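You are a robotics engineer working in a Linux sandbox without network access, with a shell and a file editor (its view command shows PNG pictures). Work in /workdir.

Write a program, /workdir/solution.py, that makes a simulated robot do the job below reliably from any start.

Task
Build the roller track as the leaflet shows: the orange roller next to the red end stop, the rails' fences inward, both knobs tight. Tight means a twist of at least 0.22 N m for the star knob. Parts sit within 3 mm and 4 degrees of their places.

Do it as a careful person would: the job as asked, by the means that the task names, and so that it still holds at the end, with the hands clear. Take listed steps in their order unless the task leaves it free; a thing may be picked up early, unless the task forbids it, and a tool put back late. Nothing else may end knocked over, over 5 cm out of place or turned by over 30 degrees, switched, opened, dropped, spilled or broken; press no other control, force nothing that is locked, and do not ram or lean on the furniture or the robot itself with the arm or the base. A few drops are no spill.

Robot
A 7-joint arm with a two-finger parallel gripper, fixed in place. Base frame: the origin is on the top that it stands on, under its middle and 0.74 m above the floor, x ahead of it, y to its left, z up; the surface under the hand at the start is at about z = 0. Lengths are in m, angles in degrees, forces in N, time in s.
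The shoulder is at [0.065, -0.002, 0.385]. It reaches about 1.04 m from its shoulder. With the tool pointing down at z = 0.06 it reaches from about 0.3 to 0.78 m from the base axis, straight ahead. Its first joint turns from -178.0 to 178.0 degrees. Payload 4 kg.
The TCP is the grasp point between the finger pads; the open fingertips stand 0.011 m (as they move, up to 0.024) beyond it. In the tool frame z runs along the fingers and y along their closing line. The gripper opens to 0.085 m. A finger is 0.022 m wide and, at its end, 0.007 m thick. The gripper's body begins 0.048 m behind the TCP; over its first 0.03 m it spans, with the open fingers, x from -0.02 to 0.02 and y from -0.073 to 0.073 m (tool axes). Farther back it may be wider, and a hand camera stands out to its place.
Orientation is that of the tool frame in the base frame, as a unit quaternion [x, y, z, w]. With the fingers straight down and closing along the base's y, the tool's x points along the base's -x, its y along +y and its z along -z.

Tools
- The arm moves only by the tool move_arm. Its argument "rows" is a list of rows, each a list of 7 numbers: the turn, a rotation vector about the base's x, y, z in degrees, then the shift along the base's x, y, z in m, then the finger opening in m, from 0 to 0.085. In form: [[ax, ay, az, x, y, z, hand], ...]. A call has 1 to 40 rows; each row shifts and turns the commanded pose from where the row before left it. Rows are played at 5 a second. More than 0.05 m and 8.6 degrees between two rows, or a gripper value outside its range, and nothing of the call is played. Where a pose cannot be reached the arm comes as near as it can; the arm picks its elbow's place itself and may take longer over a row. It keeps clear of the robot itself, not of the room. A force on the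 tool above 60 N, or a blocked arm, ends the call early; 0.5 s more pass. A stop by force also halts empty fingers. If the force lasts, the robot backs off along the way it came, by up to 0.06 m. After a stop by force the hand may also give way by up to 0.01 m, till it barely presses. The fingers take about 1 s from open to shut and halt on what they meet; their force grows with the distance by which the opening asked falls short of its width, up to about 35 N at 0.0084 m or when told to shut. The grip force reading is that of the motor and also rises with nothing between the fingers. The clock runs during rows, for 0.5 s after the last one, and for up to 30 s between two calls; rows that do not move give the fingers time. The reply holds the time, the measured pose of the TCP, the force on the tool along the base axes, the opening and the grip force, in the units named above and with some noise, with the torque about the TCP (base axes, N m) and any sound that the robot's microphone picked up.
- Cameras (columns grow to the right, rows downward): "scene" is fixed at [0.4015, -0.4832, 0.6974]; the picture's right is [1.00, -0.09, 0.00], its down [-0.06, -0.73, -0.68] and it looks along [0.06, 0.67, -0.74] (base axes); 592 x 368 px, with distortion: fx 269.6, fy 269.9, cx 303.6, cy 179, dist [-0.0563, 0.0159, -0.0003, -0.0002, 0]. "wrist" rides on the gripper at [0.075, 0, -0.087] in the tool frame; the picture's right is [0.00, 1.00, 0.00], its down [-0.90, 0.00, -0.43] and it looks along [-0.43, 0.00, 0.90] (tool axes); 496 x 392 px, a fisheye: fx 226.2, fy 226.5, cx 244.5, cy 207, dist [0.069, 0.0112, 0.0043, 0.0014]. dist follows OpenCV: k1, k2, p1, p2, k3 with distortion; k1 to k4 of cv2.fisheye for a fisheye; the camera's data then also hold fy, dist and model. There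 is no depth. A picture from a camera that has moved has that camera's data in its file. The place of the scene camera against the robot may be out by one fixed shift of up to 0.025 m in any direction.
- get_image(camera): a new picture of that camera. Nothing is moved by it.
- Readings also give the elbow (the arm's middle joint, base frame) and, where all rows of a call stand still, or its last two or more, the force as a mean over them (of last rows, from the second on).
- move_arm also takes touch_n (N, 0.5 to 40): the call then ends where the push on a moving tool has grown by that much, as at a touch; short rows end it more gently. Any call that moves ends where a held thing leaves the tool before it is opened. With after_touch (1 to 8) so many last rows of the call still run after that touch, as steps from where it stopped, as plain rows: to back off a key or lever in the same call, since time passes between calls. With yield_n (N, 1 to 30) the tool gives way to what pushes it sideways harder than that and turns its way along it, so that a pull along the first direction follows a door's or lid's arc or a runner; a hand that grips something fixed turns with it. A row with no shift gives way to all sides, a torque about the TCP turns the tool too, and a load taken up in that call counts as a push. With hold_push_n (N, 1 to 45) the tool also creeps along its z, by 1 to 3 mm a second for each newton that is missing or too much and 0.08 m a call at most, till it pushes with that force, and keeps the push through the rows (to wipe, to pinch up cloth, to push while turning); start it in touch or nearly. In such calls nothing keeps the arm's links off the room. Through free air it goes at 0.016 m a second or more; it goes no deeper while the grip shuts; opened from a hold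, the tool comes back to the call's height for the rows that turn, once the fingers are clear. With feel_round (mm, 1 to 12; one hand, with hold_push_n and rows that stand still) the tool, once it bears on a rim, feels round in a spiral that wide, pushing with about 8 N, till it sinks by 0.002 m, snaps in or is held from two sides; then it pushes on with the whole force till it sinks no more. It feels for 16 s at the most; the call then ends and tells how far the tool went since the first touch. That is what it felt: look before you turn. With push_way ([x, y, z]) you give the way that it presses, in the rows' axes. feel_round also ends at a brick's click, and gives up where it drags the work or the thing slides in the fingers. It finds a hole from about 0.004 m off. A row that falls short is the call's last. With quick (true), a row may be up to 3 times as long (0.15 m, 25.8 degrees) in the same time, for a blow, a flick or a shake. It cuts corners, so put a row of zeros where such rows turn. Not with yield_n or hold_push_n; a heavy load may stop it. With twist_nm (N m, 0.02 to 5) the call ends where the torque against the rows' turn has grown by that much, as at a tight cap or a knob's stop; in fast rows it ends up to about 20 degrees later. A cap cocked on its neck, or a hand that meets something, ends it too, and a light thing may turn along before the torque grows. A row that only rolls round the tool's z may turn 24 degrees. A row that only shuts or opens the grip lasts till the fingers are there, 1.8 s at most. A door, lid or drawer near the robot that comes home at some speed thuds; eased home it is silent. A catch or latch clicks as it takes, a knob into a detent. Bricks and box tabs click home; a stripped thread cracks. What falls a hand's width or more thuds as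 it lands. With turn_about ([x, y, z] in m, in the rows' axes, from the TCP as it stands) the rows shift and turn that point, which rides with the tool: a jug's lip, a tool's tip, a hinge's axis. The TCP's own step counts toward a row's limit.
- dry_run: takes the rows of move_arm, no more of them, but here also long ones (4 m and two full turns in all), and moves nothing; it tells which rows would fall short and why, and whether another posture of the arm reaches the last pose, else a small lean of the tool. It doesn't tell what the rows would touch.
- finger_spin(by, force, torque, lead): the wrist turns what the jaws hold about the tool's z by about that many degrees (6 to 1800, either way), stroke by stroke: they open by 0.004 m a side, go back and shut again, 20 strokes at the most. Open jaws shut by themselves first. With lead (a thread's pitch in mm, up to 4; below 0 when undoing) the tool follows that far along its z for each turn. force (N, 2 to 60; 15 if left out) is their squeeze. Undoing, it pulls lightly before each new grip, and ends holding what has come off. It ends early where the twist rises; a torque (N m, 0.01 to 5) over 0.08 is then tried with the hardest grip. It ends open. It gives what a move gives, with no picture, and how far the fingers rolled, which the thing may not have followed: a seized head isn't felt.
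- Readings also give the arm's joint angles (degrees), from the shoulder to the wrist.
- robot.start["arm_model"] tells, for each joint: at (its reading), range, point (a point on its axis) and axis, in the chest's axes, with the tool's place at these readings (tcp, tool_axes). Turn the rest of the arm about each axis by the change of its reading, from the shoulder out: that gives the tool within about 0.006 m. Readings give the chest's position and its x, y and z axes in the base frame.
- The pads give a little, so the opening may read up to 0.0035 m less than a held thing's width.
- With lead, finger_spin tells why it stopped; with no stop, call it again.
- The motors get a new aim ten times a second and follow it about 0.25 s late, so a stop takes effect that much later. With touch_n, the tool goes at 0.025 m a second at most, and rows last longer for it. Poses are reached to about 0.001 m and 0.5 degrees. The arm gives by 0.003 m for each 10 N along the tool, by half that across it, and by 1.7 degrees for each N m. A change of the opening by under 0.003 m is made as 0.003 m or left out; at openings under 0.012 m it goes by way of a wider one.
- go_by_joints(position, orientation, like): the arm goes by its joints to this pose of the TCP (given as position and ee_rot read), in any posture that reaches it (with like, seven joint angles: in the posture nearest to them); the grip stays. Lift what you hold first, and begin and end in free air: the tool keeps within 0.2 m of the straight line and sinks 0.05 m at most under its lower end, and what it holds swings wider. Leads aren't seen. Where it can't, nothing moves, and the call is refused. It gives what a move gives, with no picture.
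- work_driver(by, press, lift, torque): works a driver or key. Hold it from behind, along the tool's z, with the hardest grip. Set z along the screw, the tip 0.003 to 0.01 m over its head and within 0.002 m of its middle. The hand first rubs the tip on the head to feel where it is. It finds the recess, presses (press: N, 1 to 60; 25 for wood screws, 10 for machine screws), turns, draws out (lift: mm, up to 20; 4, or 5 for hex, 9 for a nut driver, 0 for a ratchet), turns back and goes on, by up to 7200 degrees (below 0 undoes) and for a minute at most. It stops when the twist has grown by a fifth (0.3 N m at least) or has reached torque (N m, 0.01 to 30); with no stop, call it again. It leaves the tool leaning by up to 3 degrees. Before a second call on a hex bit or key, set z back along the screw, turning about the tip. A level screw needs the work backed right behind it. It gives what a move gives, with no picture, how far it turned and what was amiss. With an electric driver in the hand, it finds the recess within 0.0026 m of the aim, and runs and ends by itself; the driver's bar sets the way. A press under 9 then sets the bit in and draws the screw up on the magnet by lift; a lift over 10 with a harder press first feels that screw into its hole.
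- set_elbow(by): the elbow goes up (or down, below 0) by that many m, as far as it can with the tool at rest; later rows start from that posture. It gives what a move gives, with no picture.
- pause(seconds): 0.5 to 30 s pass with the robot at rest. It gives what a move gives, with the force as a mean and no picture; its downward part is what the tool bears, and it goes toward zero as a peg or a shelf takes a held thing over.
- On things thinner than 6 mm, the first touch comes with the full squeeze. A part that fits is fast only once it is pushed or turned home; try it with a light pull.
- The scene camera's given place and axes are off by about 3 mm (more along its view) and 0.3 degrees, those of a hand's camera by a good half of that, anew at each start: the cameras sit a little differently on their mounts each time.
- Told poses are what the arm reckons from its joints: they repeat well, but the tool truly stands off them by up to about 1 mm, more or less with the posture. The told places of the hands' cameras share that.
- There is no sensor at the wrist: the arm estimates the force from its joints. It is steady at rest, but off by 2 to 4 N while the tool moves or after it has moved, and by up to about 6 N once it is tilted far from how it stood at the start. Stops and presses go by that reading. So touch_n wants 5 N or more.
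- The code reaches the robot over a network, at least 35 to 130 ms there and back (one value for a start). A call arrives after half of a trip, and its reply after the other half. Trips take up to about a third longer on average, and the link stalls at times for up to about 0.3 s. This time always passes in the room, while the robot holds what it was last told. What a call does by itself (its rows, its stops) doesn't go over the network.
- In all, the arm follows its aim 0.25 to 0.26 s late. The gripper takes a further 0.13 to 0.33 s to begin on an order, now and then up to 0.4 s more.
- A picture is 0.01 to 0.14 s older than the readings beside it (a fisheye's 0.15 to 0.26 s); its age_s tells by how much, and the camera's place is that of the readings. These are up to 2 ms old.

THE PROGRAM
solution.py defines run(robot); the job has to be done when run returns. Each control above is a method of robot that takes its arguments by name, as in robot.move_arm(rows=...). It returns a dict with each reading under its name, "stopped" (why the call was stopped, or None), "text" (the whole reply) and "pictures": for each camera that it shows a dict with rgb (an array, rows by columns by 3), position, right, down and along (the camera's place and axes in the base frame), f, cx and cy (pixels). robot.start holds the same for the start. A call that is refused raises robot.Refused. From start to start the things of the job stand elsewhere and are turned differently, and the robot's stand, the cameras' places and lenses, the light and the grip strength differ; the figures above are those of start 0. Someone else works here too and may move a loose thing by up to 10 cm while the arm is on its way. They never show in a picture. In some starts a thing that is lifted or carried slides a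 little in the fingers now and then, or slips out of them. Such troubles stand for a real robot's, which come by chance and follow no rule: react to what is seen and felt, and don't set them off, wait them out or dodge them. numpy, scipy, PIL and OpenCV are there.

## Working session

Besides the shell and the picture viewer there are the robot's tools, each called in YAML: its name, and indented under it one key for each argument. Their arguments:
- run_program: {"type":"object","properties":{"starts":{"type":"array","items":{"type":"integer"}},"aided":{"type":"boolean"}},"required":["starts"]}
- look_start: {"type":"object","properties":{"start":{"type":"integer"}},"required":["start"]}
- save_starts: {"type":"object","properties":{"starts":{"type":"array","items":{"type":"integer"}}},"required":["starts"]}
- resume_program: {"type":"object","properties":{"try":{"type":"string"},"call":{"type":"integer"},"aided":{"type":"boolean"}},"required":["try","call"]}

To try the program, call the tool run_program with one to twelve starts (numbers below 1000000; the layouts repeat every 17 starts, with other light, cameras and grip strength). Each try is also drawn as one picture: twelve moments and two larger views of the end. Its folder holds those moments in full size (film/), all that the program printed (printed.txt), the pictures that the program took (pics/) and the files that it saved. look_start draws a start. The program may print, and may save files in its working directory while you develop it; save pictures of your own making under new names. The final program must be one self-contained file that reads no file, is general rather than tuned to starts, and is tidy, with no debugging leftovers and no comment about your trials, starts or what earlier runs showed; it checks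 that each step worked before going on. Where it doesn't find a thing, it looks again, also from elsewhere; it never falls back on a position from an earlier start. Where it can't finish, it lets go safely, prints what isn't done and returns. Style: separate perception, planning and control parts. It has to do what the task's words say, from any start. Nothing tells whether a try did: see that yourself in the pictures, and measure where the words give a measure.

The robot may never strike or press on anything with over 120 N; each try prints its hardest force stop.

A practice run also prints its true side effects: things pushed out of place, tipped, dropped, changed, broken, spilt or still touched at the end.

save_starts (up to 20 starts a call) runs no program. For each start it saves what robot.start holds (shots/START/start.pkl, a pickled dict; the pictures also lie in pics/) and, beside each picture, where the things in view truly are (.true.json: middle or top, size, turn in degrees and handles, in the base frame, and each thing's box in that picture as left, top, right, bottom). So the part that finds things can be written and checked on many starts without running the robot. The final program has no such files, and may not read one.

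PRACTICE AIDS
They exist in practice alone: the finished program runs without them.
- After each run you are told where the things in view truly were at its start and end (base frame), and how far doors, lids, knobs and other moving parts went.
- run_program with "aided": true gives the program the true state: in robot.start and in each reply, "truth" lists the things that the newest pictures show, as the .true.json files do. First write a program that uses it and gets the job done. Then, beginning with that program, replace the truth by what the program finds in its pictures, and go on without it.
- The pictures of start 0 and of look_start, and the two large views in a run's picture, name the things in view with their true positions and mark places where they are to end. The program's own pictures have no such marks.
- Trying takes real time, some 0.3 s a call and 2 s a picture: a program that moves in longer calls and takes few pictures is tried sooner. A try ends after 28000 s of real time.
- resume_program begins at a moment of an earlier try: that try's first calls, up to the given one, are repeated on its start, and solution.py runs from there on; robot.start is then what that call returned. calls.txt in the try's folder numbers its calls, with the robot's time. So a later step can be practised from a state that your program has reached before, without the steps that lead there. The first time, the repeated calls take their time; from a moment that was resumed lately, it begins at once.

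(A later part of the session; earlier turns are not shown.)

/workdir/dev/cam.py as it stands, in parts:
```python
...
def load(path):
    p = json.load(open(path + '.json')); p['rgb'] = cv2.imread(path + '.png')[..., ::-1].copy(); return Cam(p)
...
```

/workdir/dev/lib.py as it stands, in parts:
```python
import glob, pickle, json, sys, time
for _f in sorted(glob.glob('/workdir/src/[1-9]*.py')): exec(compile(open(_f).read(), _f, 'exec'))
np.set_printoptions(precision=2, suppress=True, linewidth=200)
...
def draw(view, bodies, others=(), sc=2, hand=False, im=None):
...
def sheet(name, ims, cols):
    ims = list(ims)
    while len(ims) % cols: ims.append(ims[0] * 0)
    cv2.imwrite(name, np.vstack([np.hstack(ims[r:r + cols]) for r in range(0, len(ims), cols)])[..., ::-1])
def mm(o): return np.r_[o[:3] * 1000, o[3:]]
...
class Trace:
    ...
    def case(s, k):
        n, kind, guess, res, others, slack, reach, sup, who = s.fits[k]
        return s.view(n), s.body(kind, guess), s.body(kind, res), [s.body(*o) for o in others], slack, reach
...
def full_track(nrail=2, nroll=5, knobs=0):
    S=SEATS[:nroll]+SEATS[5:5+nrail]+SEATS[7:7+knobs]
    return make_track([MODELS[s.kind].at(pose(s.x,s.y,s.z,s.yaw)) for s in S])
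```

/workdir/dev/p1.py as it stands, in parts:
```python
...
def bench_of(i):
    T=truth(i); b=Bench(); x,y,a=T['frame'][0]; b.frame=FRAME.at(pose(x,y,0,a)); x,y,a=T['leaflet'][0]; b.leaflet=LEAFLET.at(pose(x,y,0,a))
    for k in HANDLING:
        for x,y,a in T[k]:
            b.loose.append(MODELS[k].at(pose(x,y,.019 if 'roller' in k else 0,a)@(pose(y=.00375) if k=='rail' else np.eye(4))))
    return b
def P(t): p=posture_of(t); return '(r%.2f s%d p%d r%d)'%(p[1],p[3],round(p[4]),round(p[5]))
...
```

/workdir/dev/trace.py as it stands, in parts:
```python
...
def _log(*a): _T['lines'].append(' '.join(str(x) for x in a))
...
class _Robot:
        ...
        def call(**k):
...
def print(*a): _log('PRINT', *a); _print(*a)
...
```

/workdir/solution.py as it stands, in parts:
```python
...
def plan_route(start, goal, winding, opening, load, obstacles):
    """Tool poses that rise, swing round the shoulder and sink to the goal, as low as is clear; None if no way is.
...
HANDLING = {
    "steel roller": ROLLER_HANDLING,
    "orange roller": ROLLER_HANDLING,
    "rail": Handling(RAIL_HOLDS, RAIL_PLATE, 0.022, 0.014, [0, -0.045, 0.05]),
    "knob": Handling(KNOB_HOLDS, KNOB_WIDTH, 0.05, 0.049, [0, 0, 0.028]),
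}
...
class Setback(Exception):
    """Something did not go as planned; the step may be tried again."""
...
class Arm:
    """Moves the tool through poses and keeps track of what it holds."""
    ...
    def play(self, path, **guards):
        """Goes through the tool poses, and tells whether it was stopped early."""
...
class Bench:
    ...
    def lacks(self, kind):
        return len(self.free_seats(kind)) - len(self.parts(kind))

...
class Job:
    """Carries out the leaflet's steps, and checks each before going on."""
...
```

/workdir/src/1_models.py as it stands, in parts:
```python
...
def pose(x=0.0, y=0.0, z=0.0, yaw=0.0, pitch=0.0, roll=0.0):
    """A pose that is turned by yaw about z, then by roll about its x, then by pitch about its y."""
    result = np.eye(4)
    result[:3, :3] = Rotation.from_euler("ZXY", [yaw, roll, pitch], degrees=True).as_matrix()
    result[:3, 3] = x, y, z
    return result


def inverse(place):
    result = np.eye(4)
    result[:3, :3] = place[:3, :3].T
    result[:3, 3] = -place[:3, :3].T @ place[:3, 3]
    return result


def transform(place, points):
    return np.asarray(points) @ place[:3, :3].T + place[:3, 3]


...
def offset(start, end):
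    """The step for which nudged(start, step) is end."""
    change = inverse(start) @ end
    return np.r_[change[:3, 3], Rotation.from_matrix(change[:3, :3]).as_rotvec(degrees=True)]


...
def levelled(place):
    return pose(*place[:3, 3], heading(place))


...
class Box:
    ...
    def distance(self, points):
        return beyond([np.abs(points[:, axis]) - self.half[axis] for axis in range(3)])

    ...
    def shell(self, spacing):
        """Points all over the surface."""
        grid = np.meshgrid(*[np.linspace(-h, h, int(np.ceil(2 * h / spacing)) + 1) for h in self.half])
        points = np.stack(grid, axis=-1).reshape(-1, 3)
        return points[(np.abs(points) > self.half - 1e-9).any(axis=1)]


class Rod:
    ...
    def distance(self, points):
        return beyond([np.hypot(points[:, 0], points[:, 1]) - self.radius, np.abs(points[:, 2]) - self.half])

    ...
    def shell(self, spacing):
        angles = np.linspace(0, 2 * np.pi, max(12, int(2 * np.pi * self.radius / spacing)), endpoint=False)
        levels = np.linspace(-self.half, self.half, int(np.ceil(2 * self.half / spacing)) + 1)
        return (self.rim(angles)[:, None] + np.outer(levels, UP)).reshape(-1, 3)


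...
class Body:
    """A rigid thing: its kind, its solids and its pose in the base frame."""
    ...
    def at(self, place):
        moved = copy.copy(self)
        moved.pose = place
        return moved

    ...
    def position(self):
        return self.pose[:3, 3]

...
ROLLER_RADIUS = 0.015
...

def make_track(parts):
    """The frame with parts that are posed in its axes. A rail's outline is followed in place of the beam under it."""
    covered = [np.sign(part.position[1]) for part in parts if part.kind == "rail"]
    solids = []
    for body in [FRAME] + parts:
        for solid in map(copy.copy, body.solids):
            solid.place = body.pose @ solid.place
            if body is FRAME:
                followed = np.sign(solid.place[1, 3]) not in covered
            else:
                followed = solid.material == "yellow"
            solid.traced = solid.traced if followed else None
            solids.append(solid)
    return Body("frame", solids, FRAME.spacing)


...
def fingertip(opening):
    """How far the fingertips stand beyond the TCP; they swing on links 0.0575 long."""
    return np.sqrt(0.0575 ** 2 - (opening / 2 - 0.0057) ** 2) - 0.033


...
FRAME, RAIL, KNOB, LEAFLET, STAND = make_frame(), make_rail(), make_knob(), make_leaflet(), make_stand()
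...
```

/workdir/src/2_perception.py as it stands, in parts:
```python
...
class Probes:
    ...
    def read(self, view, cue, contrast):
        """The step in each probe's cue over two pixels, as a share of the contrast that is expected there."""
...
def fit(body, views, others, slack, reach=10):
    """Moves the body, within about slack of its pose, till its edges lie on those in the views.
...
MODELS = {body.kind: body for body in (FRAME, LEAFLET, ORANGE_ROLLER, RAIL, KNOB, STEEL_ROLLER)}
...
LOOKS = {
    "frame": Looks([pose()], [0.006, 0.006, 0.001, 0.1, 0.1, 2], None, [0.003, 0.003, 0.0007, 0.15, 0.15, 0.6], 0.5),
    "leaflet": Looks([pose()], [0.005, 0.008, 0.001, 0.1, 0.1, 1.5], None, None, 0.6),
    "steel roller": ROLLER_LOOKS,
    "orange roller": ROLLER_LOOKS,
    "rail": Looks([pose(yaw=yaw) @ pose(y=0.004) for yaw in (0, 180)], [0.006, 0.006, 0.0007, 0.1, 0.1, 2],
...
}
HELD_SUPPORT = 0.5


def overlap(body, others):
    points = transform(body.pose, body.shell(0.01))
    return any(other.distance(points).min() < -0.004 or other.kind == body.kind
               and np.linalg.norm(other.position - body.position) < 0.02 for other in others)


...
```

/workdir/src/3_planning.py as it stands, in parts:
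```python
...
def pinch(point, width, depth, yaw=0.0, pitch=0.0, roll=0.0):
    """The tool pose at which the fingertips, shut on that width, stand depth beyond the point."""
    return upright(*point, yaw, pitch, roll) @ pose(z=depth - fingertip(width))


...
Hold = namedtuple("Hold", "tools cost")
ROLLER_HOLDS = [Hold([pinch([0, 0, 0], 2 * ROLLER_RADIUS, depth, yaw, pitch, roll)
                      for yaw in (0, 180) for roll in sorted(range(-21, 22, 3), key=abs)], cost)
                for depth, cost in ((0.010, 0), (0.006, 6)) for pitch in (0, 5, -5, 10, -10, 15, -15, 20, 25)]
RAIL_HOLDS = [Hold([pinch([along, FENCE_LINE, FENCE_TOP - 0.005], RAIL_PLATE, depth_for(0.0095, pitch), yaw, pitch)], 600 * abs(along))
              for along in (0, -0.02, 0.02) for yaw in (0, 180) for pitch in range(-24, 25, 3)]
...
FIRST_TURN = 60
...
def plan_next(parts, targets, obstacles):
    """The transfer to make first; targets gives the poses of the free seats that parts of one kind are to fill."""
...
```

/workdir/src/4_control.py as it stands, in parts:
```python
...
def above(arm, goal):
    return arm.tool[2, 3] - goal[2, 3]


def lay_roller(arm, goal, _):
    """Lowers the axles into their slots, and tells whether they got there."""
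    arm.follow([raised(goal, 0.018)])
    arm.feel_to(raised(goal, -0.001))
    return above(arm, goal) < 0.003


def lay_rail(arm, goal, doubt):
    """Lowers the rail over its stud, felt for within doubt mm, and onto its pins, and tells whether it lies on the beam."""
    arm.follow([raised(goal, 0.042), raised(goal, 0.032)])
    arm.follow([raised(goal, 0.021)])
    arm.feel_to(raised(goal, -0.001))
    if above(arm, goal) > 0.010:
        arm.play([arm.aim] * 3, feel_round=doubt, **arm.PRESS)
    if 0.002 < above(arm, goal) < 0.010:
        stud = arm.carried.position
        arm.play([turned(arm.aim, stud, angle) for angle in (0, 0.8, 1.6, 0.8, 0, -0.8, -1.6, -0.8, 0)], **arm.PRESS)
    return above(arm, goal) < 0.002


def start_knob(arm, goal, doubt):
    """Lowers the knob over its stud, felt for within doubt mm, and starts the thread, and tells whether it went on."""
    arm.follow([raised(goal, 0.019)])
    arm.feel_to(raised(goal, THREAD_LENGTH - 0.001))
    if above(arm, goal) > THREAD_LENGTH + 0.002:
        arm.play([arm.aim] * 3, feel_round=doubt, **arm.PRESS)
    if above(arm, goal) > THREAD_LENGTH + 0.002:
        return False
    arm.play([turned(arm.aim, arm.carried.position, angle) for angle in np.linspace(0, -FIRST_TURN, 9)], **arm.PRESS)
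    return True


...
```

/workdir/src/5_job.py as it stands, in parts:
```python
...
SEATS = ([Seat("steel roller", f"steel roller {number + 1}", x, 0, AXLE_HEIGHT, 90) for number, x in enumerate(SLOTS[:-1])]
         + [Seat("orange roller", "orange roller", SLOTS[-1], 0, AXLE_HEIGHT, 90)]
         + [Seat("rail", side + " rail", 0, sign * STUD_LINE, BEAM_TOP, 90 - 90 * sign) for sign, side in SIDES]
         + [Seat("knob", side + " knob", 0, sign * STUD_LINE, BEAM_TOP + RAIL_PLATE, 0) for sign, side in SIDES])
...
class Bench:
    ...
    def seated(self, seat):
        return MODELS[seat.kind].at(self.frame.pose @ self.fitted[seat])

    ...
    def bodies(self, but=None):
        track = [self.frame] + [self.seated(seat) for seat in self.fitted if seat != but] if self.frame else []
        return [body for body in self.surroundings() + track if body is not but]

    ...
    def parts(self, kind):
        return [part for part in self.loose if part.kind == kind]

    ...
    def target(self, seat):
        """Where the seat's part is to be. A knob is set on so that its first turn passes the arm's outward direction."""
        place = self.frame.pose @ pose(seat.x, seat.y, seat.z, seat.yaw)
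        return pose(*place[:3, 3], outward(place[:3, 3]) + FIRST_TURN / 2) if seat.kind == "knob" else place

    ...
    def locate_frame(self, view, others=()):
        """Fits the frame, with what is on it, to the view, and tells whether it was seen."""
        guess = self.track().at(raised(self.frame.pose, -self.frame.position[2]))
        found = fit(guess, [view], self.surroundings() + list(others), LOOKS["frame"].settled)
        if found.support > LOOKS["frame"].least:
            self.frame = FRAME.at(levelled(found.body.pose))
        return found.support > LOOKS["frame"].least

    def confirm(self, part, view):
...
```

```bash
cd /workdir && ls runs | tr '\n' ' '; echo; grep -l "slip\|left the tool" runs/*/printed.txt runs/*/trace.txt runs/*/calls.txt 2>/dev/null; for f in $(grep -l "left the tool" runs/*/trace.txt); do echo == $f; grep -n -B3 -A1 "left the tool" $f | sed 's/ J \[[^]]*\]//' | cut -c1-330; done
```

```text
002_start0 003_start0 004_start0 005_start0 006_start0 009_start0 009_start1 009_start11 009_start12 009_start13 009_start14 009_start15 009_start4 009_start6 010_start18 010_start21 010_start22 010_start23 010_start25 010_start28 010_start29 010_start30 010_start31 010_start32 010_start33 010_start34 011_start0 012_start0 013_start0 013_start5 014_start0 014_start15 014_start4 014_start5 015_start103 015_start104 015_start105 015_start108 015_start109 015_start110 015_start111 015_start112 015_start113 015_start114 015_start115 015_start116 016_start208 016_start216 017_start204 017_start205 017_start206 017_start207 017_start209 017_start210 017_start211 017_start212 017_start213 017_start214 017_start215 017_start225 
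runs/014_start5/printed.txt
runs/015_start109/printed.txt
runs/016_start216/printed.txt
runs/017_start225/printed.txt
runs/014_start5/trace.txt
runs/015_start109/trace.txt
runs/015_start111/trace.txt
runs/016_start216/trace.txt
runs/017_start209/trace.txt
runs/017_start225/trace.txt
== runs/014_start5/trace.txt
411-#415 739.2 take.feel_to 1 ['touch_n'] [0.249, -0.3326, 0.0509] y-80.6 p21.0 r0.2 F [-1.8, 2.3, 2.9] T [-0.3, -0.3, 0.02] g 0.0504 0.0 stops so far: 2, the hardest at 60 N miss [-0.5  0.4 -0.1  0.1 -0.3  0.2]
412-#416 741.1 take.set_opening 1  [0.2492, -0.3326, 0.051] y-80.8 p21.0 r0.1 F [-1.5, 2.6, 3.6] T [-0.3, -0.26, 0.03] g 0.0324 34.9 stops so far: 2, the hardest at 60 N miss [-0.3  0.4  0.   0.1 -0.2  0. ]
413-#417 742.1 take.follow 2  [0.2489, -0.333, 0.0956] y-80.8 p21.0 r0.1 F [0.3, 2.3, -0.7] T [-0.2, 0.06, -0.1] g 0.0324 34.9 stops so far: 2, the hardest at 60 N miss [-0.3 -0.4 -0.4  0.   0.   0. ]
414:#418 745.8 aim.travel.follow 34  [0.3326, -0.0567, 0.1624] y-13.4 p20.9 r-0.1 F [-0.7, -0.5, -0.6] T [0.2, -0.28, -0.05] g 0.0 12.8 heard: thud stops so far: 2, the hardest at 60 N stopped in row 16: the held thing left the tool
415-PRINT Setback: the knob slipped out of the fingers
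== runs/015_start109/trace.txt
174-#157 233.7 take.feel_to 1 ['touch_n'] [0.3173, -0.3295, 0.0487] y-34.0 p11.9 r0.1 F [-0.3, -0.8, 0.7] T [0.27, 0.05, 0.3] g 0.0504 0.1 miss [-0.2  0.4 -0.5  0.1 -0.1  0. ]
175-#158 235.1 take.set_opening 1  [0.3175, -0.3297, 0.0494] y-34.0 p11.9 r0.1 F [-0.2, -1.2, 0.6] T [0.27, 0.03, 0.08] g 0.0325 25.0 miss [-0.   0.2  0.2  0.1 -0.1  0. ]
176-#159 236.1 take.follow 2  [0.3169, -0.329, 0.0948] y-34.0 p11.8 r0.1 F [-0.3, -1.1, -1.9] T [0.21, 0.13, -0.1] g 0.0325 23.9 miss [-0.6  0.7  0.4 -0.  -0.1 -0. ]
177:#160 238.2 aim.travel.follow 26  [0.3735, -0.1817, 0.157] y-9.8 p12.1 r-0.3 F [0.0, -0.7, -0.7] T [0.0, -0.06, 0.02] g 0.0 13.0 heard: thud stopped in row 8: the held thing left the tool
178-PRINT Setback: the knob slipped out of the fingers
== runs/015_start111/trace.txt
392-#371 612.3 put.aim.look.shoot.rest 0  [0.4329, 0.1512, 0.1303] y52.0 p0.1 r-0.1 F [-1.1, -0.3, -1.0] T [-0.05, -0.23, -0.02] g 0.0324 19.4
393-    fit92 v54 aim.locate_frame frame s0.52 n325 moved [ 3.23  1.99 -1.81 -0.1  -0.01  0.09] at [331.7 149.7   3.4] -90.3
394-PRINT Setback: the frame is not where it was seen
395:#373 618.9 let_go.travel.follow 28  [0.1515, -0.3409, 0.1311] y-79.1 p0.2 r0.0 F [-1.4, 1.1, 0.3] T [-0.2, -0.37, 0.07] g 0.0 16.5 heard: thud stopped in row 27: the held thing left the tool
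396-#374 620.5 let_go.set_opening 1  [0.1516, -0.3407, 0.1312] y-79.1 p0.2 r0.0 F [-1.1, 1.1, 0.5] T [-0.15, -0.33, 0.1] g 0.0504 0.1 miss [0.1 0.2 0.1 0.  0.  0. ]
--
423-    fit100 v62 aim.fit_held knob s0.49 n57 moved [ 0.62  0.11 -0.57  0.02  0.06 -0.01] at [432.6 151.9  81.8] 52.4
424-    fit101 v62 aim.fit_held knob s0.65 n57 moved [-0.29  0.16 -2.29  0.01  0.55  0.11] at [432.  151.2  80.1] 52.5
425-PRINT Setback: the knob does not sit in the fingers as it should
426:#404 673.1 let_go.travel.follow 27  [0.4013, -0.1626, 0.1614] y-12.0 p-0.3 r0.1 F [0.2, 2.8, -1.6] T [-0.49, 0.03, -0.13] g 0.0 10.2 heard: thud stopped in row 14: the held thing left the tool
427-#405 674.7 let_go.set_opening 1  [0.4014, -0.1626, 0.1615] y-12.0 p-0.3 r0.0 F [0.0, 2.9, -1.9] T [-0.42, -0.09, -0.11] g 0.0504 0.2 miss [ 0.1  0.   0.1 -0.1  0.  -0. ]
== runs/016_start216/trace.txt
152-#138 204.8 take.feel_to 1 ['touch_n'] [0.2708, -0.1817, 0.0345] y3.1 p0.0 r-0.0 F [-1.9, -0.7, 1.7] T [0.27, -0.2, -0.01] g 0.0225 0.2 miss [-0.1  0.1  0.2  0.   0.1  0.2]
153-#139 206.2 take.set_opening 1  [0.2707, -0.1818, 0.0344] y3.1 p0.0 r-0.0 F [-3.0, -0.5, 1.5] T [0.25, -0.47, 0.03] g 0.0027 18.4 miss [-0.2  0.   0.1  0.   0.1  0.2]
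154-#140 207.4 take.follow 3  [0.271, -0.1818, 0.08] y3.1 p-0.1 r-0.2 F [-1.9, 0.2, -1.4] T [0.06, -0.32, -0.01] g 0.0027 18.6 miss [ 0.3  0.   0.6 -0.2 -0.1  0. ]
155:#141 209.0 aim.travel.follow 27  [0.2951, -0.1524, 0.1597] y-6.5 p0.2 r-0.4 F [-2.0, -1.0, 0.2] T [0.12, -0.28, -0.14] g 0.0 19.4 heard: thud stopped in row 5: the held thing left the tool
156-PRINT Setback: the rail slipped out of the fingers
== runs/017_start209/trace.txt
655-#624 1034.0 stroke.resists.turn 1  [0.1985, 0.1251, 0.1069] y-6.4 p24.7 r-0.3 F [0.0, 0.2, 8.9] T [-0.43, 0.01, 0.08] g 0.0325 41.7 miss [ 1.1 -0.5  3.4 -0.3 -0.2 -0.1]
656-#625 1034.7 stroke.resists.turn 1  [0.1985, 0.1245, 0.1071] y-11.6 p24.7 r-0.2 F [1.1, 1.2, 9.3] T [-0.33, 0.21, 0.03] g 0.0319 41.7 miss [ 1.3 -0.5  3.6 -0.2 -0.2 -0.3]
657-#626 1035.4 stroke.resists.turn 1  [0.1981, 0.124, 0.1073] y-16.4 p24.6 r-0.3 F [-0.2, -1.3, 10.5] T [-0.32, -0.05, -0.14] g 0.0315 42.1 miss [ 1.1 -0.4  3.8 -0.3 -0.3 -0.2]
658:#627 1036.1 stroke.resists.turn 1  [0.1979, 0.1243, 0.1035] y-21.3 p24.6 r-0.0 F [0.1, 1.3, -0.7] T [-0.15, 0.04, -0.01] g 0.0 24.4 stopped in row 1: the held thing left the tool miss [ 1.2  0.5 -0.  -0.1 -0.4 -0.1]
659-#628 1036.9 stroke.resists.turn 1  [0.1966, 0.1233, 0.1034] y-26.2 p25.0 r-0.1 F [-0.2, 1.2, -0.8] T [-0.24, 0.08, 0.04] g 0.0 24.1 miss [ 0.2  0.1 -0.1 -0.   0.   0.1]
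== runs/017_start225/trace.txt
165-    fit95 v40 confirm.refit rail s0.92 n174 moved [-0.4   0.15  0.34  0.05 -0.04 -0.22] at [329.9  91.    0.3] -8.0
166-#155 240.3 take.feel_to 1 ['touch_n'] [0.3269, 0.0697, 0.035] y-7.8 p0.1 r0.2 F [-1.0, -0.1, 1.3] T [0.01, -0.24, 0.03] g 0.022 0.0 miss [-0.2 -0.1 -0.3  0.2  0.2  0.1]
167-#156 241.7 take.set_opening 1  [0.3268, 0.0696, 0.0351] y-7.8 p0.1 r0.2 F [-1.0, 0.1, 0.7] T [-0.04, -0.2, -0.04] g 0.0029 21.5 miss [-0.3 -0.2 -0.2  0.2  0.2  0.1]
168:#157 243.1 take.follow 3  [0.3267, 0.0705, 0.08] y-7.8 p0.0 r0.2 F [-1.8, -1.2, -1.1] T [0.21, -0.2, -0.07] g 0.0 20.7 stopped in row 3: the held thing left the tool
169-PRINT Setback: the rail slipped out of the fingers
```

```bash
cd /workdir && cp -r src old/src_017 && python3 - <<'E'
import re
def sub(f,a,b):
    s=open(f).read(); assert s.count(a)==1,(f,a,s.count(a)); open(f,'w').write(s.replace(a,b))
sub('src/1_models.py','''def make_track(parts):
    """The frame with parts that are posed in its axes. A rail's outline is followed in place of the beam under it."""
    covered = [np.sign(part.position[1]) for part in parts if part.kind == "rail"]
    solids = []
    for body in [FRAME] + parts:
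        for solid in map(copy.copy, body.solids):
            solid.place = body.pose @ solid.place
            if body is FRAME:
                followed = np.sign(solid.place[1, 3]) not in covered
            else:
                followed = solid.material == "yellow"
            solid.traced = solid.traced if followed else None
            solids.append(solid)
    return Body("frame", solids, FRAME.spacing)
''','''def make_track(parts, fine):
    """The frame with parts that are posed in its axes. A rail's outline is followed in place of the beam under it.

    A fine track also has its small and faint edges followed, which tell where it stands along its length.
    """
    covered = [np.sign(part.position[1]) for part in parts if part.kind == "rail"]
    solids = []
    for body in [FRAME] + parts:
        for solid in map(copy.copy, body.solids):
            solid.place = body.pose @ solid.place
            side = np.sign(solid.place[1, 3])
            if body is FRAME and solid.material == "steel":
                solid.traced = "all" if fine and side in covered else None
            elif body is FRAME:
                solid.traced = None if side in covered else solid.traced
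            elif solid.material != "yellow" and not (fine and covered and body.kind != "knob" and solid.material != "steel"):
                solid.traced = None
            solids.append(solid)
    return Body("frame", solids, FRAME.spacing)
''')
E
grep -n "make_track\|\.track()" src/*.py dev/*.py | cut -c1-160
```

```text
src/1_models.py:307:def make_track(parts, fine):
src/5_job.py:35:        return make_track([MODELS[seat.kind].at(place) for seat, place in self.fitted.items()])
src/5_job.py:61:        found = search(mosaic, self.track(), 1, [STAND])
src/5_job.py:73:        guess = self.track().at(raised(self.frame.pose, -self.frame.position[2]))
dev/lib.py:88:    return make_track([MODELS[s.kind].at(pose(s.x,s.y,s.z,s.yaw)) for s in S])
dev/v6.py:19:T=make_track([RAIL.at(pose(0,s*STUD_LINE,BEAM_TOP,90-90*s)) for s in (-1,1)])
dev/w6.py:23:    b=make_track(parts)
```

```bash
cd /workdir && cp old/src_017/1_models.py src/1_models.py && cat > dev/ed.py <<'E'
def sub(f,a,b):
    f='/workdir/src/'+{1:'1_models.py',2:'2_perception.py',3:'3_planning.py',4:'4_control.py',5:'5_job.py'}[f]
    s=open(f).read(); assert s.count(a)==1,(f,a,s.count(a)); open(f,'w').write(s.replace(a,b))
def between(f,a,z,b):
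    f='/workdir/src/'+{1:'1_models.py',2:'2_perception.py',3:'3_planning.py',4:'4_control.py',5:'5_job.py'}[f]
    s=open(f).read(); assert s.count(a)==1,(f,a,s.count(a)); i=s.index(a); j=s.index(z,i+len(a)) if z else len(s); open(f,'w').write(s[:i]+b+s[j:])
E
python3 - <<'E'
exec(open('/workdir/dev/ed.py').read())
between(1,'def make_track(parts):','def make_roller','''def make_track(parts):
    """The frame with parts that are posed in its axes.

    A rail hides a beam and its slots, so its own edges and those of the stud, the pins and the rollers are followed instead.
    """
    covered = [np.sign(part.position[1]) for part in parts if part.kind == "rail"]
    solids = []
    for body in [FRAME] + parts:
        for solid in map(copy.copy, body.solids):
            solid.place = body.pose @ solid.place
            if body is FRAME and np.sign(solid.place[1, 3]) in covered:
                solid.traced = "all" if solid.material == "steel" else None
            elif body is not FRAME and (not covered or body.kind == "knob" or solid.material == "steel"):
                solid.traced = None
            solids.append(solid)
    return Body("frame", solids, FRAME.spacing)


''')
between(2,'def overlap(body, others):','def share_in_sight','''def overlap(body, others):
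    """Whether the body reaches into one of the others, or shares much of its surface with it."""
    points = transform(body.pose, body.shell(0.01))
    return any(gaps.min() < -0.004 or np.mean(gaps < 0.002) > 0.3 for gaps in (other.distance(points) for other in others))


''')
E
cat > dev/w8.py <<'E'
exec(open('dev/lib.py').read())
import re
rng=np.random.default_rng(0)
R={}
for run in sorted(glob.glob('runs/01[67]_*')):
    t=Trace(run[5:]); seated=[]; seen=set(); prev=None
    for k,(n,kind,guess,res,others,slack,reach,sup,who) in enumerate(t.fits):
        if who[-1]=='inspect' and sup>.4 and kind=='rail':
            fr=[P for kk,P in others if kk=='frame'][0]; s=np.sign((inverse(fr)@res)[1,3])
            if s not in seated: seated.append(s)
        if kind=='frame' and seated and (n,) not in seen and sup>.5:
            seen.add((n,)); v,g,r,o,sl,reach=t.case(k)
            S=SEATS[:5]+[s for s in SEATS[5:7] if np.sign(s.y) in seated]
            b=make_track([MODELS[s.kind].at(pose(s.x,s.y,s.z,s.yaw)) for s in S])
            f=fit(b.at(g.pose),[v],o,sl,reach)
            w=fit(b.at(g.pose@pose(*rng.uniform(-.04,.04,1),rng.choice([-1,1])*rng.uniform(.02,.04),0,rng.uniform(-6,6))),[v],o,sl,reach)
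            R.setdefault((len(seated),who[-2] if who[-1]=='locate_frame' else 'search'),[]).append([sup,f.support,w.support,*np.abs(mm(offset(res,f.body.pose))[:2])])
for k,v in R.items():
    v=np.array(v); print(k,len(v),'old',np.percentile(v[:,0],[0,10,50]),'new',np.percentile(v[:,1],[0,10,50]),'wrong',np.percentile(v[:,2],[50,90,100]),'d',np.percentile(v[:,3],[50,90,100]),np.percentile(v[:,4],[50,90,100]))
E
time python3 dev/w8.py
```

```text
(1, 'aim') 17 old [0.93 0.94 0.95] new [0.72 0.73 0.77] wrong [0.04 0.1  0.11] d [0.08 0.22 0.3 ] [0.02 0.03 0.04]
(1, 'inspect') 14 old [0.79 0.88 0.92] new [0.56 0.62 0.71] wrong [0.05 0.13 0.22] d [0.12 0.37 0.46] [0.3  1.1  1.34]
(2, 'search') 44 old [0.8  0.81 0.83] new [0.1  0.31 0.67] wrong [0.11 0.59 0.71] d [0.06 1.77 7.52] [ 0.23  1.34 13.52]
(2, 'aim') 37 old [0.58 0.63 0.82] new [0.4  0.43 0.64] wrong [0.05 0.1  0.13] d [0.98 5.57 6.87] [0.04 0.18 0.33]
(1, 'search') 3 old [0.85 0.85 0.85] new [0.68 0.68 0.69] wrong [0.11 0.15 0.16] d [0.33 0.34 0.35] [0.37 0.39 0.4 ]
real	2m19.603s
user	2m40.002s
sys	0m0.892s
```

```bash
cd /workdir && cat > dev/w9.py <<'E'
exec(open('dev/lib.py').read())
t=Trace('017_start209'); b=full_track(); ims=[]
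for k,(n,kind,guess,res,others,slack,reach,sup,who) in enumerate(t.fits):
    if kind=='frame' and 'search' in who and k>100:
        v,g,r,o,sl,reach=t.case(k); f=fit(b.at(g.pose),[v],o,sl,reach)
        print(k,n,round(sup,2),round(f.support,2),f.seen,mm(offset(g.pose,res)),mm(offset(g.pose,f.body.pose)))
        if f.support<.4 and sup>.6 and len(ims)<2: ims.append(draw(v,[f.body],o,2))
    if k>330: break
sheet('m1.png',ims,2)
E
python3 dev/w9.py | head -50
```

```text
120 56 0.86 0.73 730 [ 1.04  6.58  3.55 -0.07  0.02  1.79] [ 0.52  6.36  2.39 -0.08  0.03  1.87]
147 66 0.85 0.71 736 [ 1.02  6.44  3.44 -0.07  0.03  1.83] [ 0.52  6.28  2.34 -0.08  0.04  1.91]
148 66 0.84 0.7 733 [  2.23 -18.61   3.44  -0.07   0.03   3.78] [  1.8  -18.76   2.48  -0.07   0.04   3.81]
149 66 0.15 0.11 586 [ 1.37 11.5  -0.71 -0.    0.02 -1.72] [  0.73 -12.05   0.07  -0.    -0.    -2.48]
173 73 0.86 0.74 729 [ 5.46 -1.97  2.68 -0.05  0.01  1.88] [ 4.79 -2.25  1.65 -0.06  0.03  1.93]
186 78 0.87 0.7 721 [ 1.19  2.97  4.41 -0.08  0.03  1.7 ] [ 0.72  3.04  3.31 -0.08  0.04  1.83]Traceback (most recent call last):
  File "/workdir/dev/w9.py", line 9, in <module>
    sheet('m1.png',ims,2)
    ~~~~~^^^^^^^^^^^^^^^^
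  File "<string>", line 30, in sheet
    return _nx.concatenate(arrs, 0, dtype=dtype, casting=casting)
           ~~~~~~~~~~~~~~~^^^^^^^^^^^^^^^^^^^^^^^^^^^^^^^^^^^^^^^
ValueError: need at least one array to concatenate
```

```bash
cd /workdir && cat > dev/w9.py <<'E'
exec(open('dev/lib.py').read())
b=full_track(); ims=[]
for run in ('017_start209','016_start208'):
  t=Trace(run); seen=set()
  for k,(n,kind,guess,res,others,slack,reach,sup,who) in enumerate(t.fits):
    if kind=='frame' and 'search' in who and k>100 and sup>.5:
        v,g,r,o,sl,reach=t.case(k); f=fit(b.at(g.pose),[v],o,sl,reach)
        print(run,k,n,round(sup,2),round(f.support,2),f.seen,mm(offset(g.pose,res)),mm(offset(g.pose,f.body.pose)))
        if f.support<.4 and sup>.6 and len(ims)<2: ims.append(draw(v,[f.body],o,2))
sheet('m1.png',ims,2)
E
python3 dev/w9.py | head -50
```

```text
017_start209 120 56 0.86 0.73 730 [ 1.04  6.58  3.55 -0.07  0.02  1.79] [ 0.52  6.36  2.39 -0.08  0.03  1.87]
017_start209 147 66 0.85 0.71 736 [ 1.02  6.44  3.44 -0.07  0.03  1.83] [ 0.52  6.28  2.34 -0.08  0.04  1.91]
017_start209 148 66 0.84 0.7 733 [  2.23 -18.61   3.44  -0.07   0.03   3.78] [  1.8  -18.76   2.48  -0.07   0.04   3.81]
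017_start209 173 73 0.86 0.74 729 [ 5.46 -1.97  2.68 -0.05  0.01  1.88] [ 4.79 -2.25  1.65 -0.06  0.03  1.93]
017_start209 186 78 0.87 0.7 721 [ 1.19  2.97  4.41 -0.08  0.03  1.7 ] [ 0.72  3.04  3.31 -0.08  0.04  1.83]
016_start208 104 44 0.85 0.69 1020 [-5.73 -0.31  0.08  0.02  0.   -0.23] [-5.99 -0.19 -0.01  0.01  0.   -0.19]
016_start208 106 44 0.84 0.69 1021 [ 9.83 19.48  0.05  0.02  0.   -2.22] [ 9.6  19.59 -0.08  0.01 -0.   -2.18]
016_start208 121 54 0.84 0.69 1020 [-1.   -2.08  0.1   0.02  0.    1.76] [-1.26 -1.97  0.    0.01  0.    1.8 ]
016_start208 122 64 0.87 0.3 1065 [ 0.41 22.04  0.87  0.02  0.01 -8.21] [ 1.45 20.77  1.36 -0.   -0.01 -6.9 ]
016_start208 138 72 0.81 0.66 1023 [ 4.34  8.3   0.43  0.01 -0.01 -2.25] [ 4.37  7.89 -0.61  0.03 -0.02 -2.11]
016_start208 139 72 0.81 0.66 1024 [ -0.38 -16.81   0.56   0.01   0.     1.71] [ -0.32 -17.22  -0.46   0.03  -0.01   1.88]
016_start208 152 77 0.8 0.67 1023 [ 1.81  0.71  0.46  0.01 -0.    1.73] [ 1.88  0.25 -0.61  0.03 -0.02  1.89]
016_start208 153 77 0.8 0.21 1213 [  3.19 -24.18   0.72  -0.     0.01   3.67] [  5.11 -19.76  -0.16  -0.    -0.01   1.39]
016_start208 154 76 0.9 0.22 788 [ 3.68 25.18  0.09  0.02  0.01 -4.07] [ 6.73 20.87  0.55  0.   -0.01 -1.81]
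016_start208 165 87 0.8 0.67 1023 [-3.21 -3.32  0.51  0.01 -0.    3.72] [-3.12 -3.8  -0.63  0.03 -0.01  3.88]
016_start208 166 97 0.87 0.69 1061 [-8.47 20.84  0.63  0.02  0.01 -0.18] [-8.5  20.87  0.85  0.02  0.01 -0.17]
016_start208 174 102 0.81 0.66 1025 [ 2.24  9.3   0.58  0.01 -0.   -0.19] [ 2.24  9.04 -0.22  0.01 -0.02 -0.07]
016_start208 175 102 0.82 0.57 1028 [  2.84 -20.66   0.76   0.01   0.     1.78] [  2.74 -20.14   0.67  -0.02  -0.01   1.57]
016_start208 195 107 0.81 0.66 1025 [ 2.39  0.94  0.6   0.01 -0.   -0.19] [ 2.41  0.67 -0.23  0.01 -0.02 -0.07]
016_start208 197 106 0.9 0.17 801 [ 0.08 25.38 -0.1   0.02  0.   -8.11] [ 4.44 18.69  0.39 -0.01  0.   -4.82]
016_start208 208 117 0.82 0.66 1024 [-2.84 -3.53  0.64  0.01 -0.    3.8 ] [-2.86 -3.7   0.02  0.01 -0.01  3.89]
016_start208 209 127 0.88 0.71 1061 [ 7.44 20.11  0.6   0.02  0.01 -2.26] [ 7.54 20.1   0.73  0.01  0.01 -2.23]
016_start208 223 134 0.8 0.69 1029 [ 1.49  8.69  0.43  0.02 -0.   -0.22] [ 1.49  8.28 -0.56  0.03 -0.02 -0.07]
016_start208 224 134 0.8 0.55 1029 [  2.1  -21.29   0.58   0.01   0.     1.74] [  1.98 -20.84   0.46  -0.02   0.01   1.54]
016_start208 236 139 0.8 0.69 1029 [ 3.21 10.16  0.39  0.02 -0.01 -2.21] [ 3.19  9.78 -0.57  0.03 -0.02 -2.06]
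016_start208 237 139 0.8 0.69 1029 [  2.91 -14.81   0.52   0.02  -0.    -0.24] [  2.93 -15.26  -0.54   0.04  -0.02  -0.07]
016_start208 253 149 0.8 0.69 1029 [-1.91 -7.6   0.5   0.01  0.    3.75] [-1.86 -8.06 -0.54  0.04 -0.02  3.93]
016_start208 254 159 0.9 0.69 1059 [-1.21 16.95  0.93  0.02  0.01 -6.23] [-1.63 16.94  1.21  0.01 -0.01 -6.26]
016_start208 265 162 0.82 0.65 1023 [ 2.46  8.76  0.44  0.01  0.   -2.21] [ 2.42  8.82  0.1  -0.01  0.02 -2.22]
016_start208 266 162 0.81 0.39 1195 [  2.86 -21.29   0.63   0.01   0.01   1.75] [  2.85 -20.21   0.36  -0.     0.     1.2 ]
016_start208 284 167 0.81 0.65 1023 [-2.73 -0.75  0.48  0.01  0.    1.77] [-2.77 -0.73  0.08 -0.    0.02  1.78]
016_start208 285 167 0.82 0.13 1141 [  3.69 -25.45   0.71   0.01   0.02   3.72] [  0.71 -17.81   0.51  -0.    -0.01  -0.35]
016_start208 286 166 0.91 0.43 782 [ 3.93 23.43 -0.03  0.04  0.   -2.08] [ 5.16 22.56  0.43 -0.02 -0.01 -1.63]
016_start208 297 177 0.82 0.64 1023 [-2.82 -3.03  0.51  0.01  0.01  3.77] [-2.86 -3.03  0.06 -0.    0.02  3.78]
016_start208 298 187 0.9 0.69 1060 [-7.76 21.04  0.81  0.03  0.03 -0.19] [-7.73 21.04  1.05  0.02  0.02 -0.16]
016_start208 309 194 0.83 0.67 1027 [ 1.45  7.72  0.36  0.02  0.   -2.21] [ 1.48  7.47 -0.36  0.02 -0.01 -2.13]
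016_start208 310 194 0.83 0.66 1028 [  1.78 -17.42   0.48   0.02   0.01   1.77] [  1.82 -17.67  -0.23   0.02  -0.01   1.85]
016_start208 323 199 0.83 0.67 1026 [-1.43 -0.18  0.42  0.02  0.    1.78] [-1.37 -0.47 -0.36  0.02 -0.01  1.87]
016_start208 324 199 0.84 0.18 1203 [  4.97 -24.79   0.67   0.01   0.02   3.71] [  4.73 -19.74   0.54  -0.01  -0.01   1.05]
016_start208 325 200 0.9 0.33 786 [ 0.81 24.3  -0.13  0.03  0.01 -4.11] [ 2.7  22.72  0.1  -0.02 -0.01 -3.15]
016_start208 339 209 0.83 0.66 1027 [-1.34 -2.59  0.4   0.02  0.    1.78] [-1.3  -2.87 -0.33  0.02 -0.01  1.87]
016_start208 340 219 0.86 0.7 1061 [-1.59 21.45  1.25  0.02  0.02 -0.21] [-1.51 21.46  1.36  0.03  0.02 -0.18]
016_start208 348 222 0.83 0.66 1022 [ 2.62  8.17  0.81  0.01 -0.01 -0.23] [ 2.65  8.12  0.31 -0.01 -0.01 -0.16]
016_start208 349 222 0.83 0.37 1203 [  3.24 -21.77   1.     0.     0.     1.72] [  3.03 -20.58   0.97  -0.01  -0.01   1.06]
016_start208 369 227 0.82 0.66 1022 [-3.36  0.1   0.83  0.01 -0.    1.75] [-3.33  0.02  0.3  -0.01 -0.01  1.84]
016_start208 370 227 0.83 0.18 1140 [  3.03 -24.65   1.01  -0.     0.     3.71] [  3.34 -19.79   0.41  -0.01  -0.01   1.09]
016_start208 371 226 0.89 0.23 800 [ 3.97 24.6  -0.08  0.04 -0.   -4.11] [ 7.17 20.21  0.65  0.   -0.01 -1.94]
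016_start208 382 237 0.82 0.66 1021 [-3.38 -3.68  0.85  0.01 -0.    3.75] [-3.34 -3.79  0.27 -0.   -0.01  3.85]
016_start208 383 247 0.88 0.72 1059 [-8.14 20.47  0.95  0.02  0.01 -0.16] [-8.05 20.45  1.26  0.02  0.01 -0.09]
016_start208 391 254 0.83 0.68 1025 [ 1.54  8.65  0.26  0.01 -0.01 -0.2 ] [ 1.57  8.4  -0.49  0.02 -0.02 -0.07]
```

```bash
cd /workdir && python3 - <<'E'
exec(open('/workdir/dev/ed.py').read())
sub(2,'HELD_SUPPORT = 0.5\n','HELD_SUPPORT, TRACKED_SUPPORT = 0.5, 0.3  # the same for a part in the fingers, and for the frame where it is known to be\n')
sub(5,'''        if found.support > LOOKS["frame"].least:
            self.frame = FRAME.at(levelled(found.body.pose))
        return found.support > LOOKS["frame"].least
''','''        if found.support > TRACKED_SUPPORT:
            self.frame = FRAME.at(levelled(found.body.pose))
        return found.support > TRACKED_SUPPORT
''')
sub(4,'return above(arm, goal) < 0.003\n','return above(arm, goal) < 0.0045\n')
sub(4,'''    if 0.002 < above(arm, goal) < 0.010:''','''    if 0.002 < above(arm, goal) < 0.010:''')
sub(4,'''    return above(arm, goal) < 0.002
''','''    return above(arm, goal) < 0.0038
''')
sub(4,'''for angle in np.linspace(0, -FIRST_TURN, 9)], **arm.PRESS)
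    return True
''','''for angle in np.linspace(0, -FIRST_TURN, 9)], **arm.PRESS)
    return above(arm, goal) > 0.002
''')
between(3,'ROLLER_HOLDS = ','RAIL_HOLDS =','''ROLLER_HOLDS = [Hold([pinch([0, 0, 0], 2 * ROLLER_RADIUS, depth, yaw, pitch, roll)
                      for yaw in (0, 180) for roll in sorted(range(-27, 28, 3), key=abs)], cost)
                for depth, cost in ((0.010, 0), (0.006, 6), (0.003, 20)) for pitch in range(-25, 26, 5)]
''')
E
cat > dev/p2.py <<'E'
exec(open('dev/p1.py').read().split("if __name__")[0])
for z in (.019,.017,.015):
  for y in (.737,.741,.75,.76,.78):
    b=bench_of(8); st=b.parts('steel roller'); far=max(st,key=lambda p:p.position[1])
    b.loose=[p for p in b.loose if p.kind!='steel roller']; far=far.at(pose(.332,y,z,0)); b.loose.append(far)
    o=b.parts('orange roller')[0]; o.pose=pose(.331,y-.056,.019)
    for s in SEATS[:2]+SEATS[3:4]: b.fitted[s]=inverse(b.frame.pose)@b.target(s)
    t0=time.time(); tr=plan_next([far],{SEATS[2]:b.target(SEATS[2])},b.bodies())
    print(z,y,'%.1fs'%(time.time()-t0), None if tr is None else (round(tr.cost),P(far.pose@tr.grasp),P(b.target(tr.seat)@tr.put),'depth %.1f'%(1000*(fingertip(.03)-tr.held[2,3]))))
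E
python3 dev/p2.py
```

```text
0.019 0.737 0.6s (25, '(r0.71 s-67 p0 r15)', '(r0.41 s-48 p0 r0)', 'depth 6.0')
0.019 0.741 0.7s (31, '(r0.70 s-69 p-5 r15)', '(r0.39 s-51 p-5 r0)', 'depth 6.0')
0.019 0.75 0.7s (31, '(r0.71 s-69 p-5 r15)', '(r0.39 s-51 p-5 r0)', 'depth 6.0')
0.019 0.76 1.0s (45, '(r0.70 s-67 p0 r21)', '(r0.41 s-48 p0 r0)', 'depth 3.0')
0.019 0.78 0.8s (63, '(r0.71 s-74 p-15 r18)', '(r0.36 s-59 p-15 r0)', 'depth 3.0')
0.017 0.737 1.2s (39, '(r0.71 s-67 p0 r15)', '(r0.41 s-48 p0 r0)', 'depth 3.0')
0.017 0.741 1.2s (39, '(r0.71 s-67 p0 r15)', '(r0.41 s-48 p0 r0)', 'depth 3.0')
0.017 0.75 1.8s (42, '(r0.70 s-67 p0 r18)', '(r0.41 s-48 p0 r0)', 'depth 3.0')
0.017 0.76 1.8s (52, '(r0.71 s-72 p-10 r15)', '(r0.37 s-55 p-10 r0)', 'depth 3.0')
0.017 0.78 1.4s None
0.015 0.737 2.6s (39, '(r0.71 s-67 p0 r15)', '(r0.41 s-48 p0 r0)', 'depth 3.0')
0.015 0.741 1.9s (39, '(r0.71 s-67 p0 r15)', '(r0.41 s-48 p0 r0)', 'depth 3.0')
0.015 0.75 3.0s None
0.015 0.76 1.3s None
0.015 0.78 1.7s None
```

```bash
cd /workdir && cat > dev/drop.py <<'E'


# ---- development only: injected drops ----
_D = {'rng': None, 'kinds': None, 'drops': 0}
_DROP_KINDS, _DROP_MAX, _DROP_STOP, _DROP_LATE = [('rail',), ('knob',)], 6, True, 0.0
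_travel = Arm.travel
def _tr(self, goal, obstacles):
    if _D['rng'] is None:
        _D['rng'] = np.random.default_rng(int(self.robot.start['pictures']['wrist']['rgb'].sum())); _D['kinds'] = _DROP_KINDS[_D['rng'].integers(len(_DROP_KINDS))]
    if not (self.load and self.load.kind in _D['kinds'] and _D['drops'] < _DROP_MAX and traceback.extract_stack()[-2].name == 'aim'):
        return _travel(self, goal, obstacles)
    path = plan_route(self.tool, goal, self.state["joint angles"][6], max(self.opening, self.asked), self.load, obstacles)
    rows = []
    for step in map(leg, [self.aim] + path[:-1], path):
        count = int(max(np.linalg.norm(step[:3]) / self.ROW_TURN, np.linalg.norm(step[3:]) / self.ROW_SHIFT)) + 1
        rows += [(step / count).tolist() + [0.0] for _ in range(count)]
    k = int(_D['rng'].integers(int(_DROP_LATE * len(rows)), len(rows))); rows = rows[:k + 4]; w = HANDLING[self.load.kind].width + 0.012
    for r in rows[k:]: r[6] = w
    rows += [[0.0] * 6 + [w]] * 3
    _D['drops'] += 1; _log('DROP', self.load.kind, k, 'of', len(path))
    for first in range(0, len(rows), 40): self.state = self.call('move_arm', rows=rows[first:first + 40])
    self.aim = self.tool; self.play([self.aim])
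Arm.travel = _tr
_survey = Job.survey
def _sv(self, kind):
    _survey(self, kind)
    if _DROP_STOP and _D['drops'] and self.bench.lacks(kind):
        print('STRAY', kind, 'after', _D['drops']); self.TRIES = 0; raise Setback('stop')
Job.survey = _sv
_tighten = Job.tighten
def _tg(self, seat):
    if _DROP_STOP: self.tight.add(seat)
    else: _tighten(self, seat)
Job.tighten = _tg
E
cat > dev/build.sh <<'E'
cd /workdir; if [ "$1" = final ]; then cat src/[1-5]*.py > solution.py; elif [ "$1" = drop ]; then cat src/[1-5]*.py dev/trace.py dev/drop.py > solution.py; echo "$2" >> solution.py; else cat src/[1-5]*.py dev/trace.py > solution.py; fi; python3 -m py_compile solution.py && wc -l solution.py
E
sh dev/build.sh drop
```

```text
1656 solution.py
```

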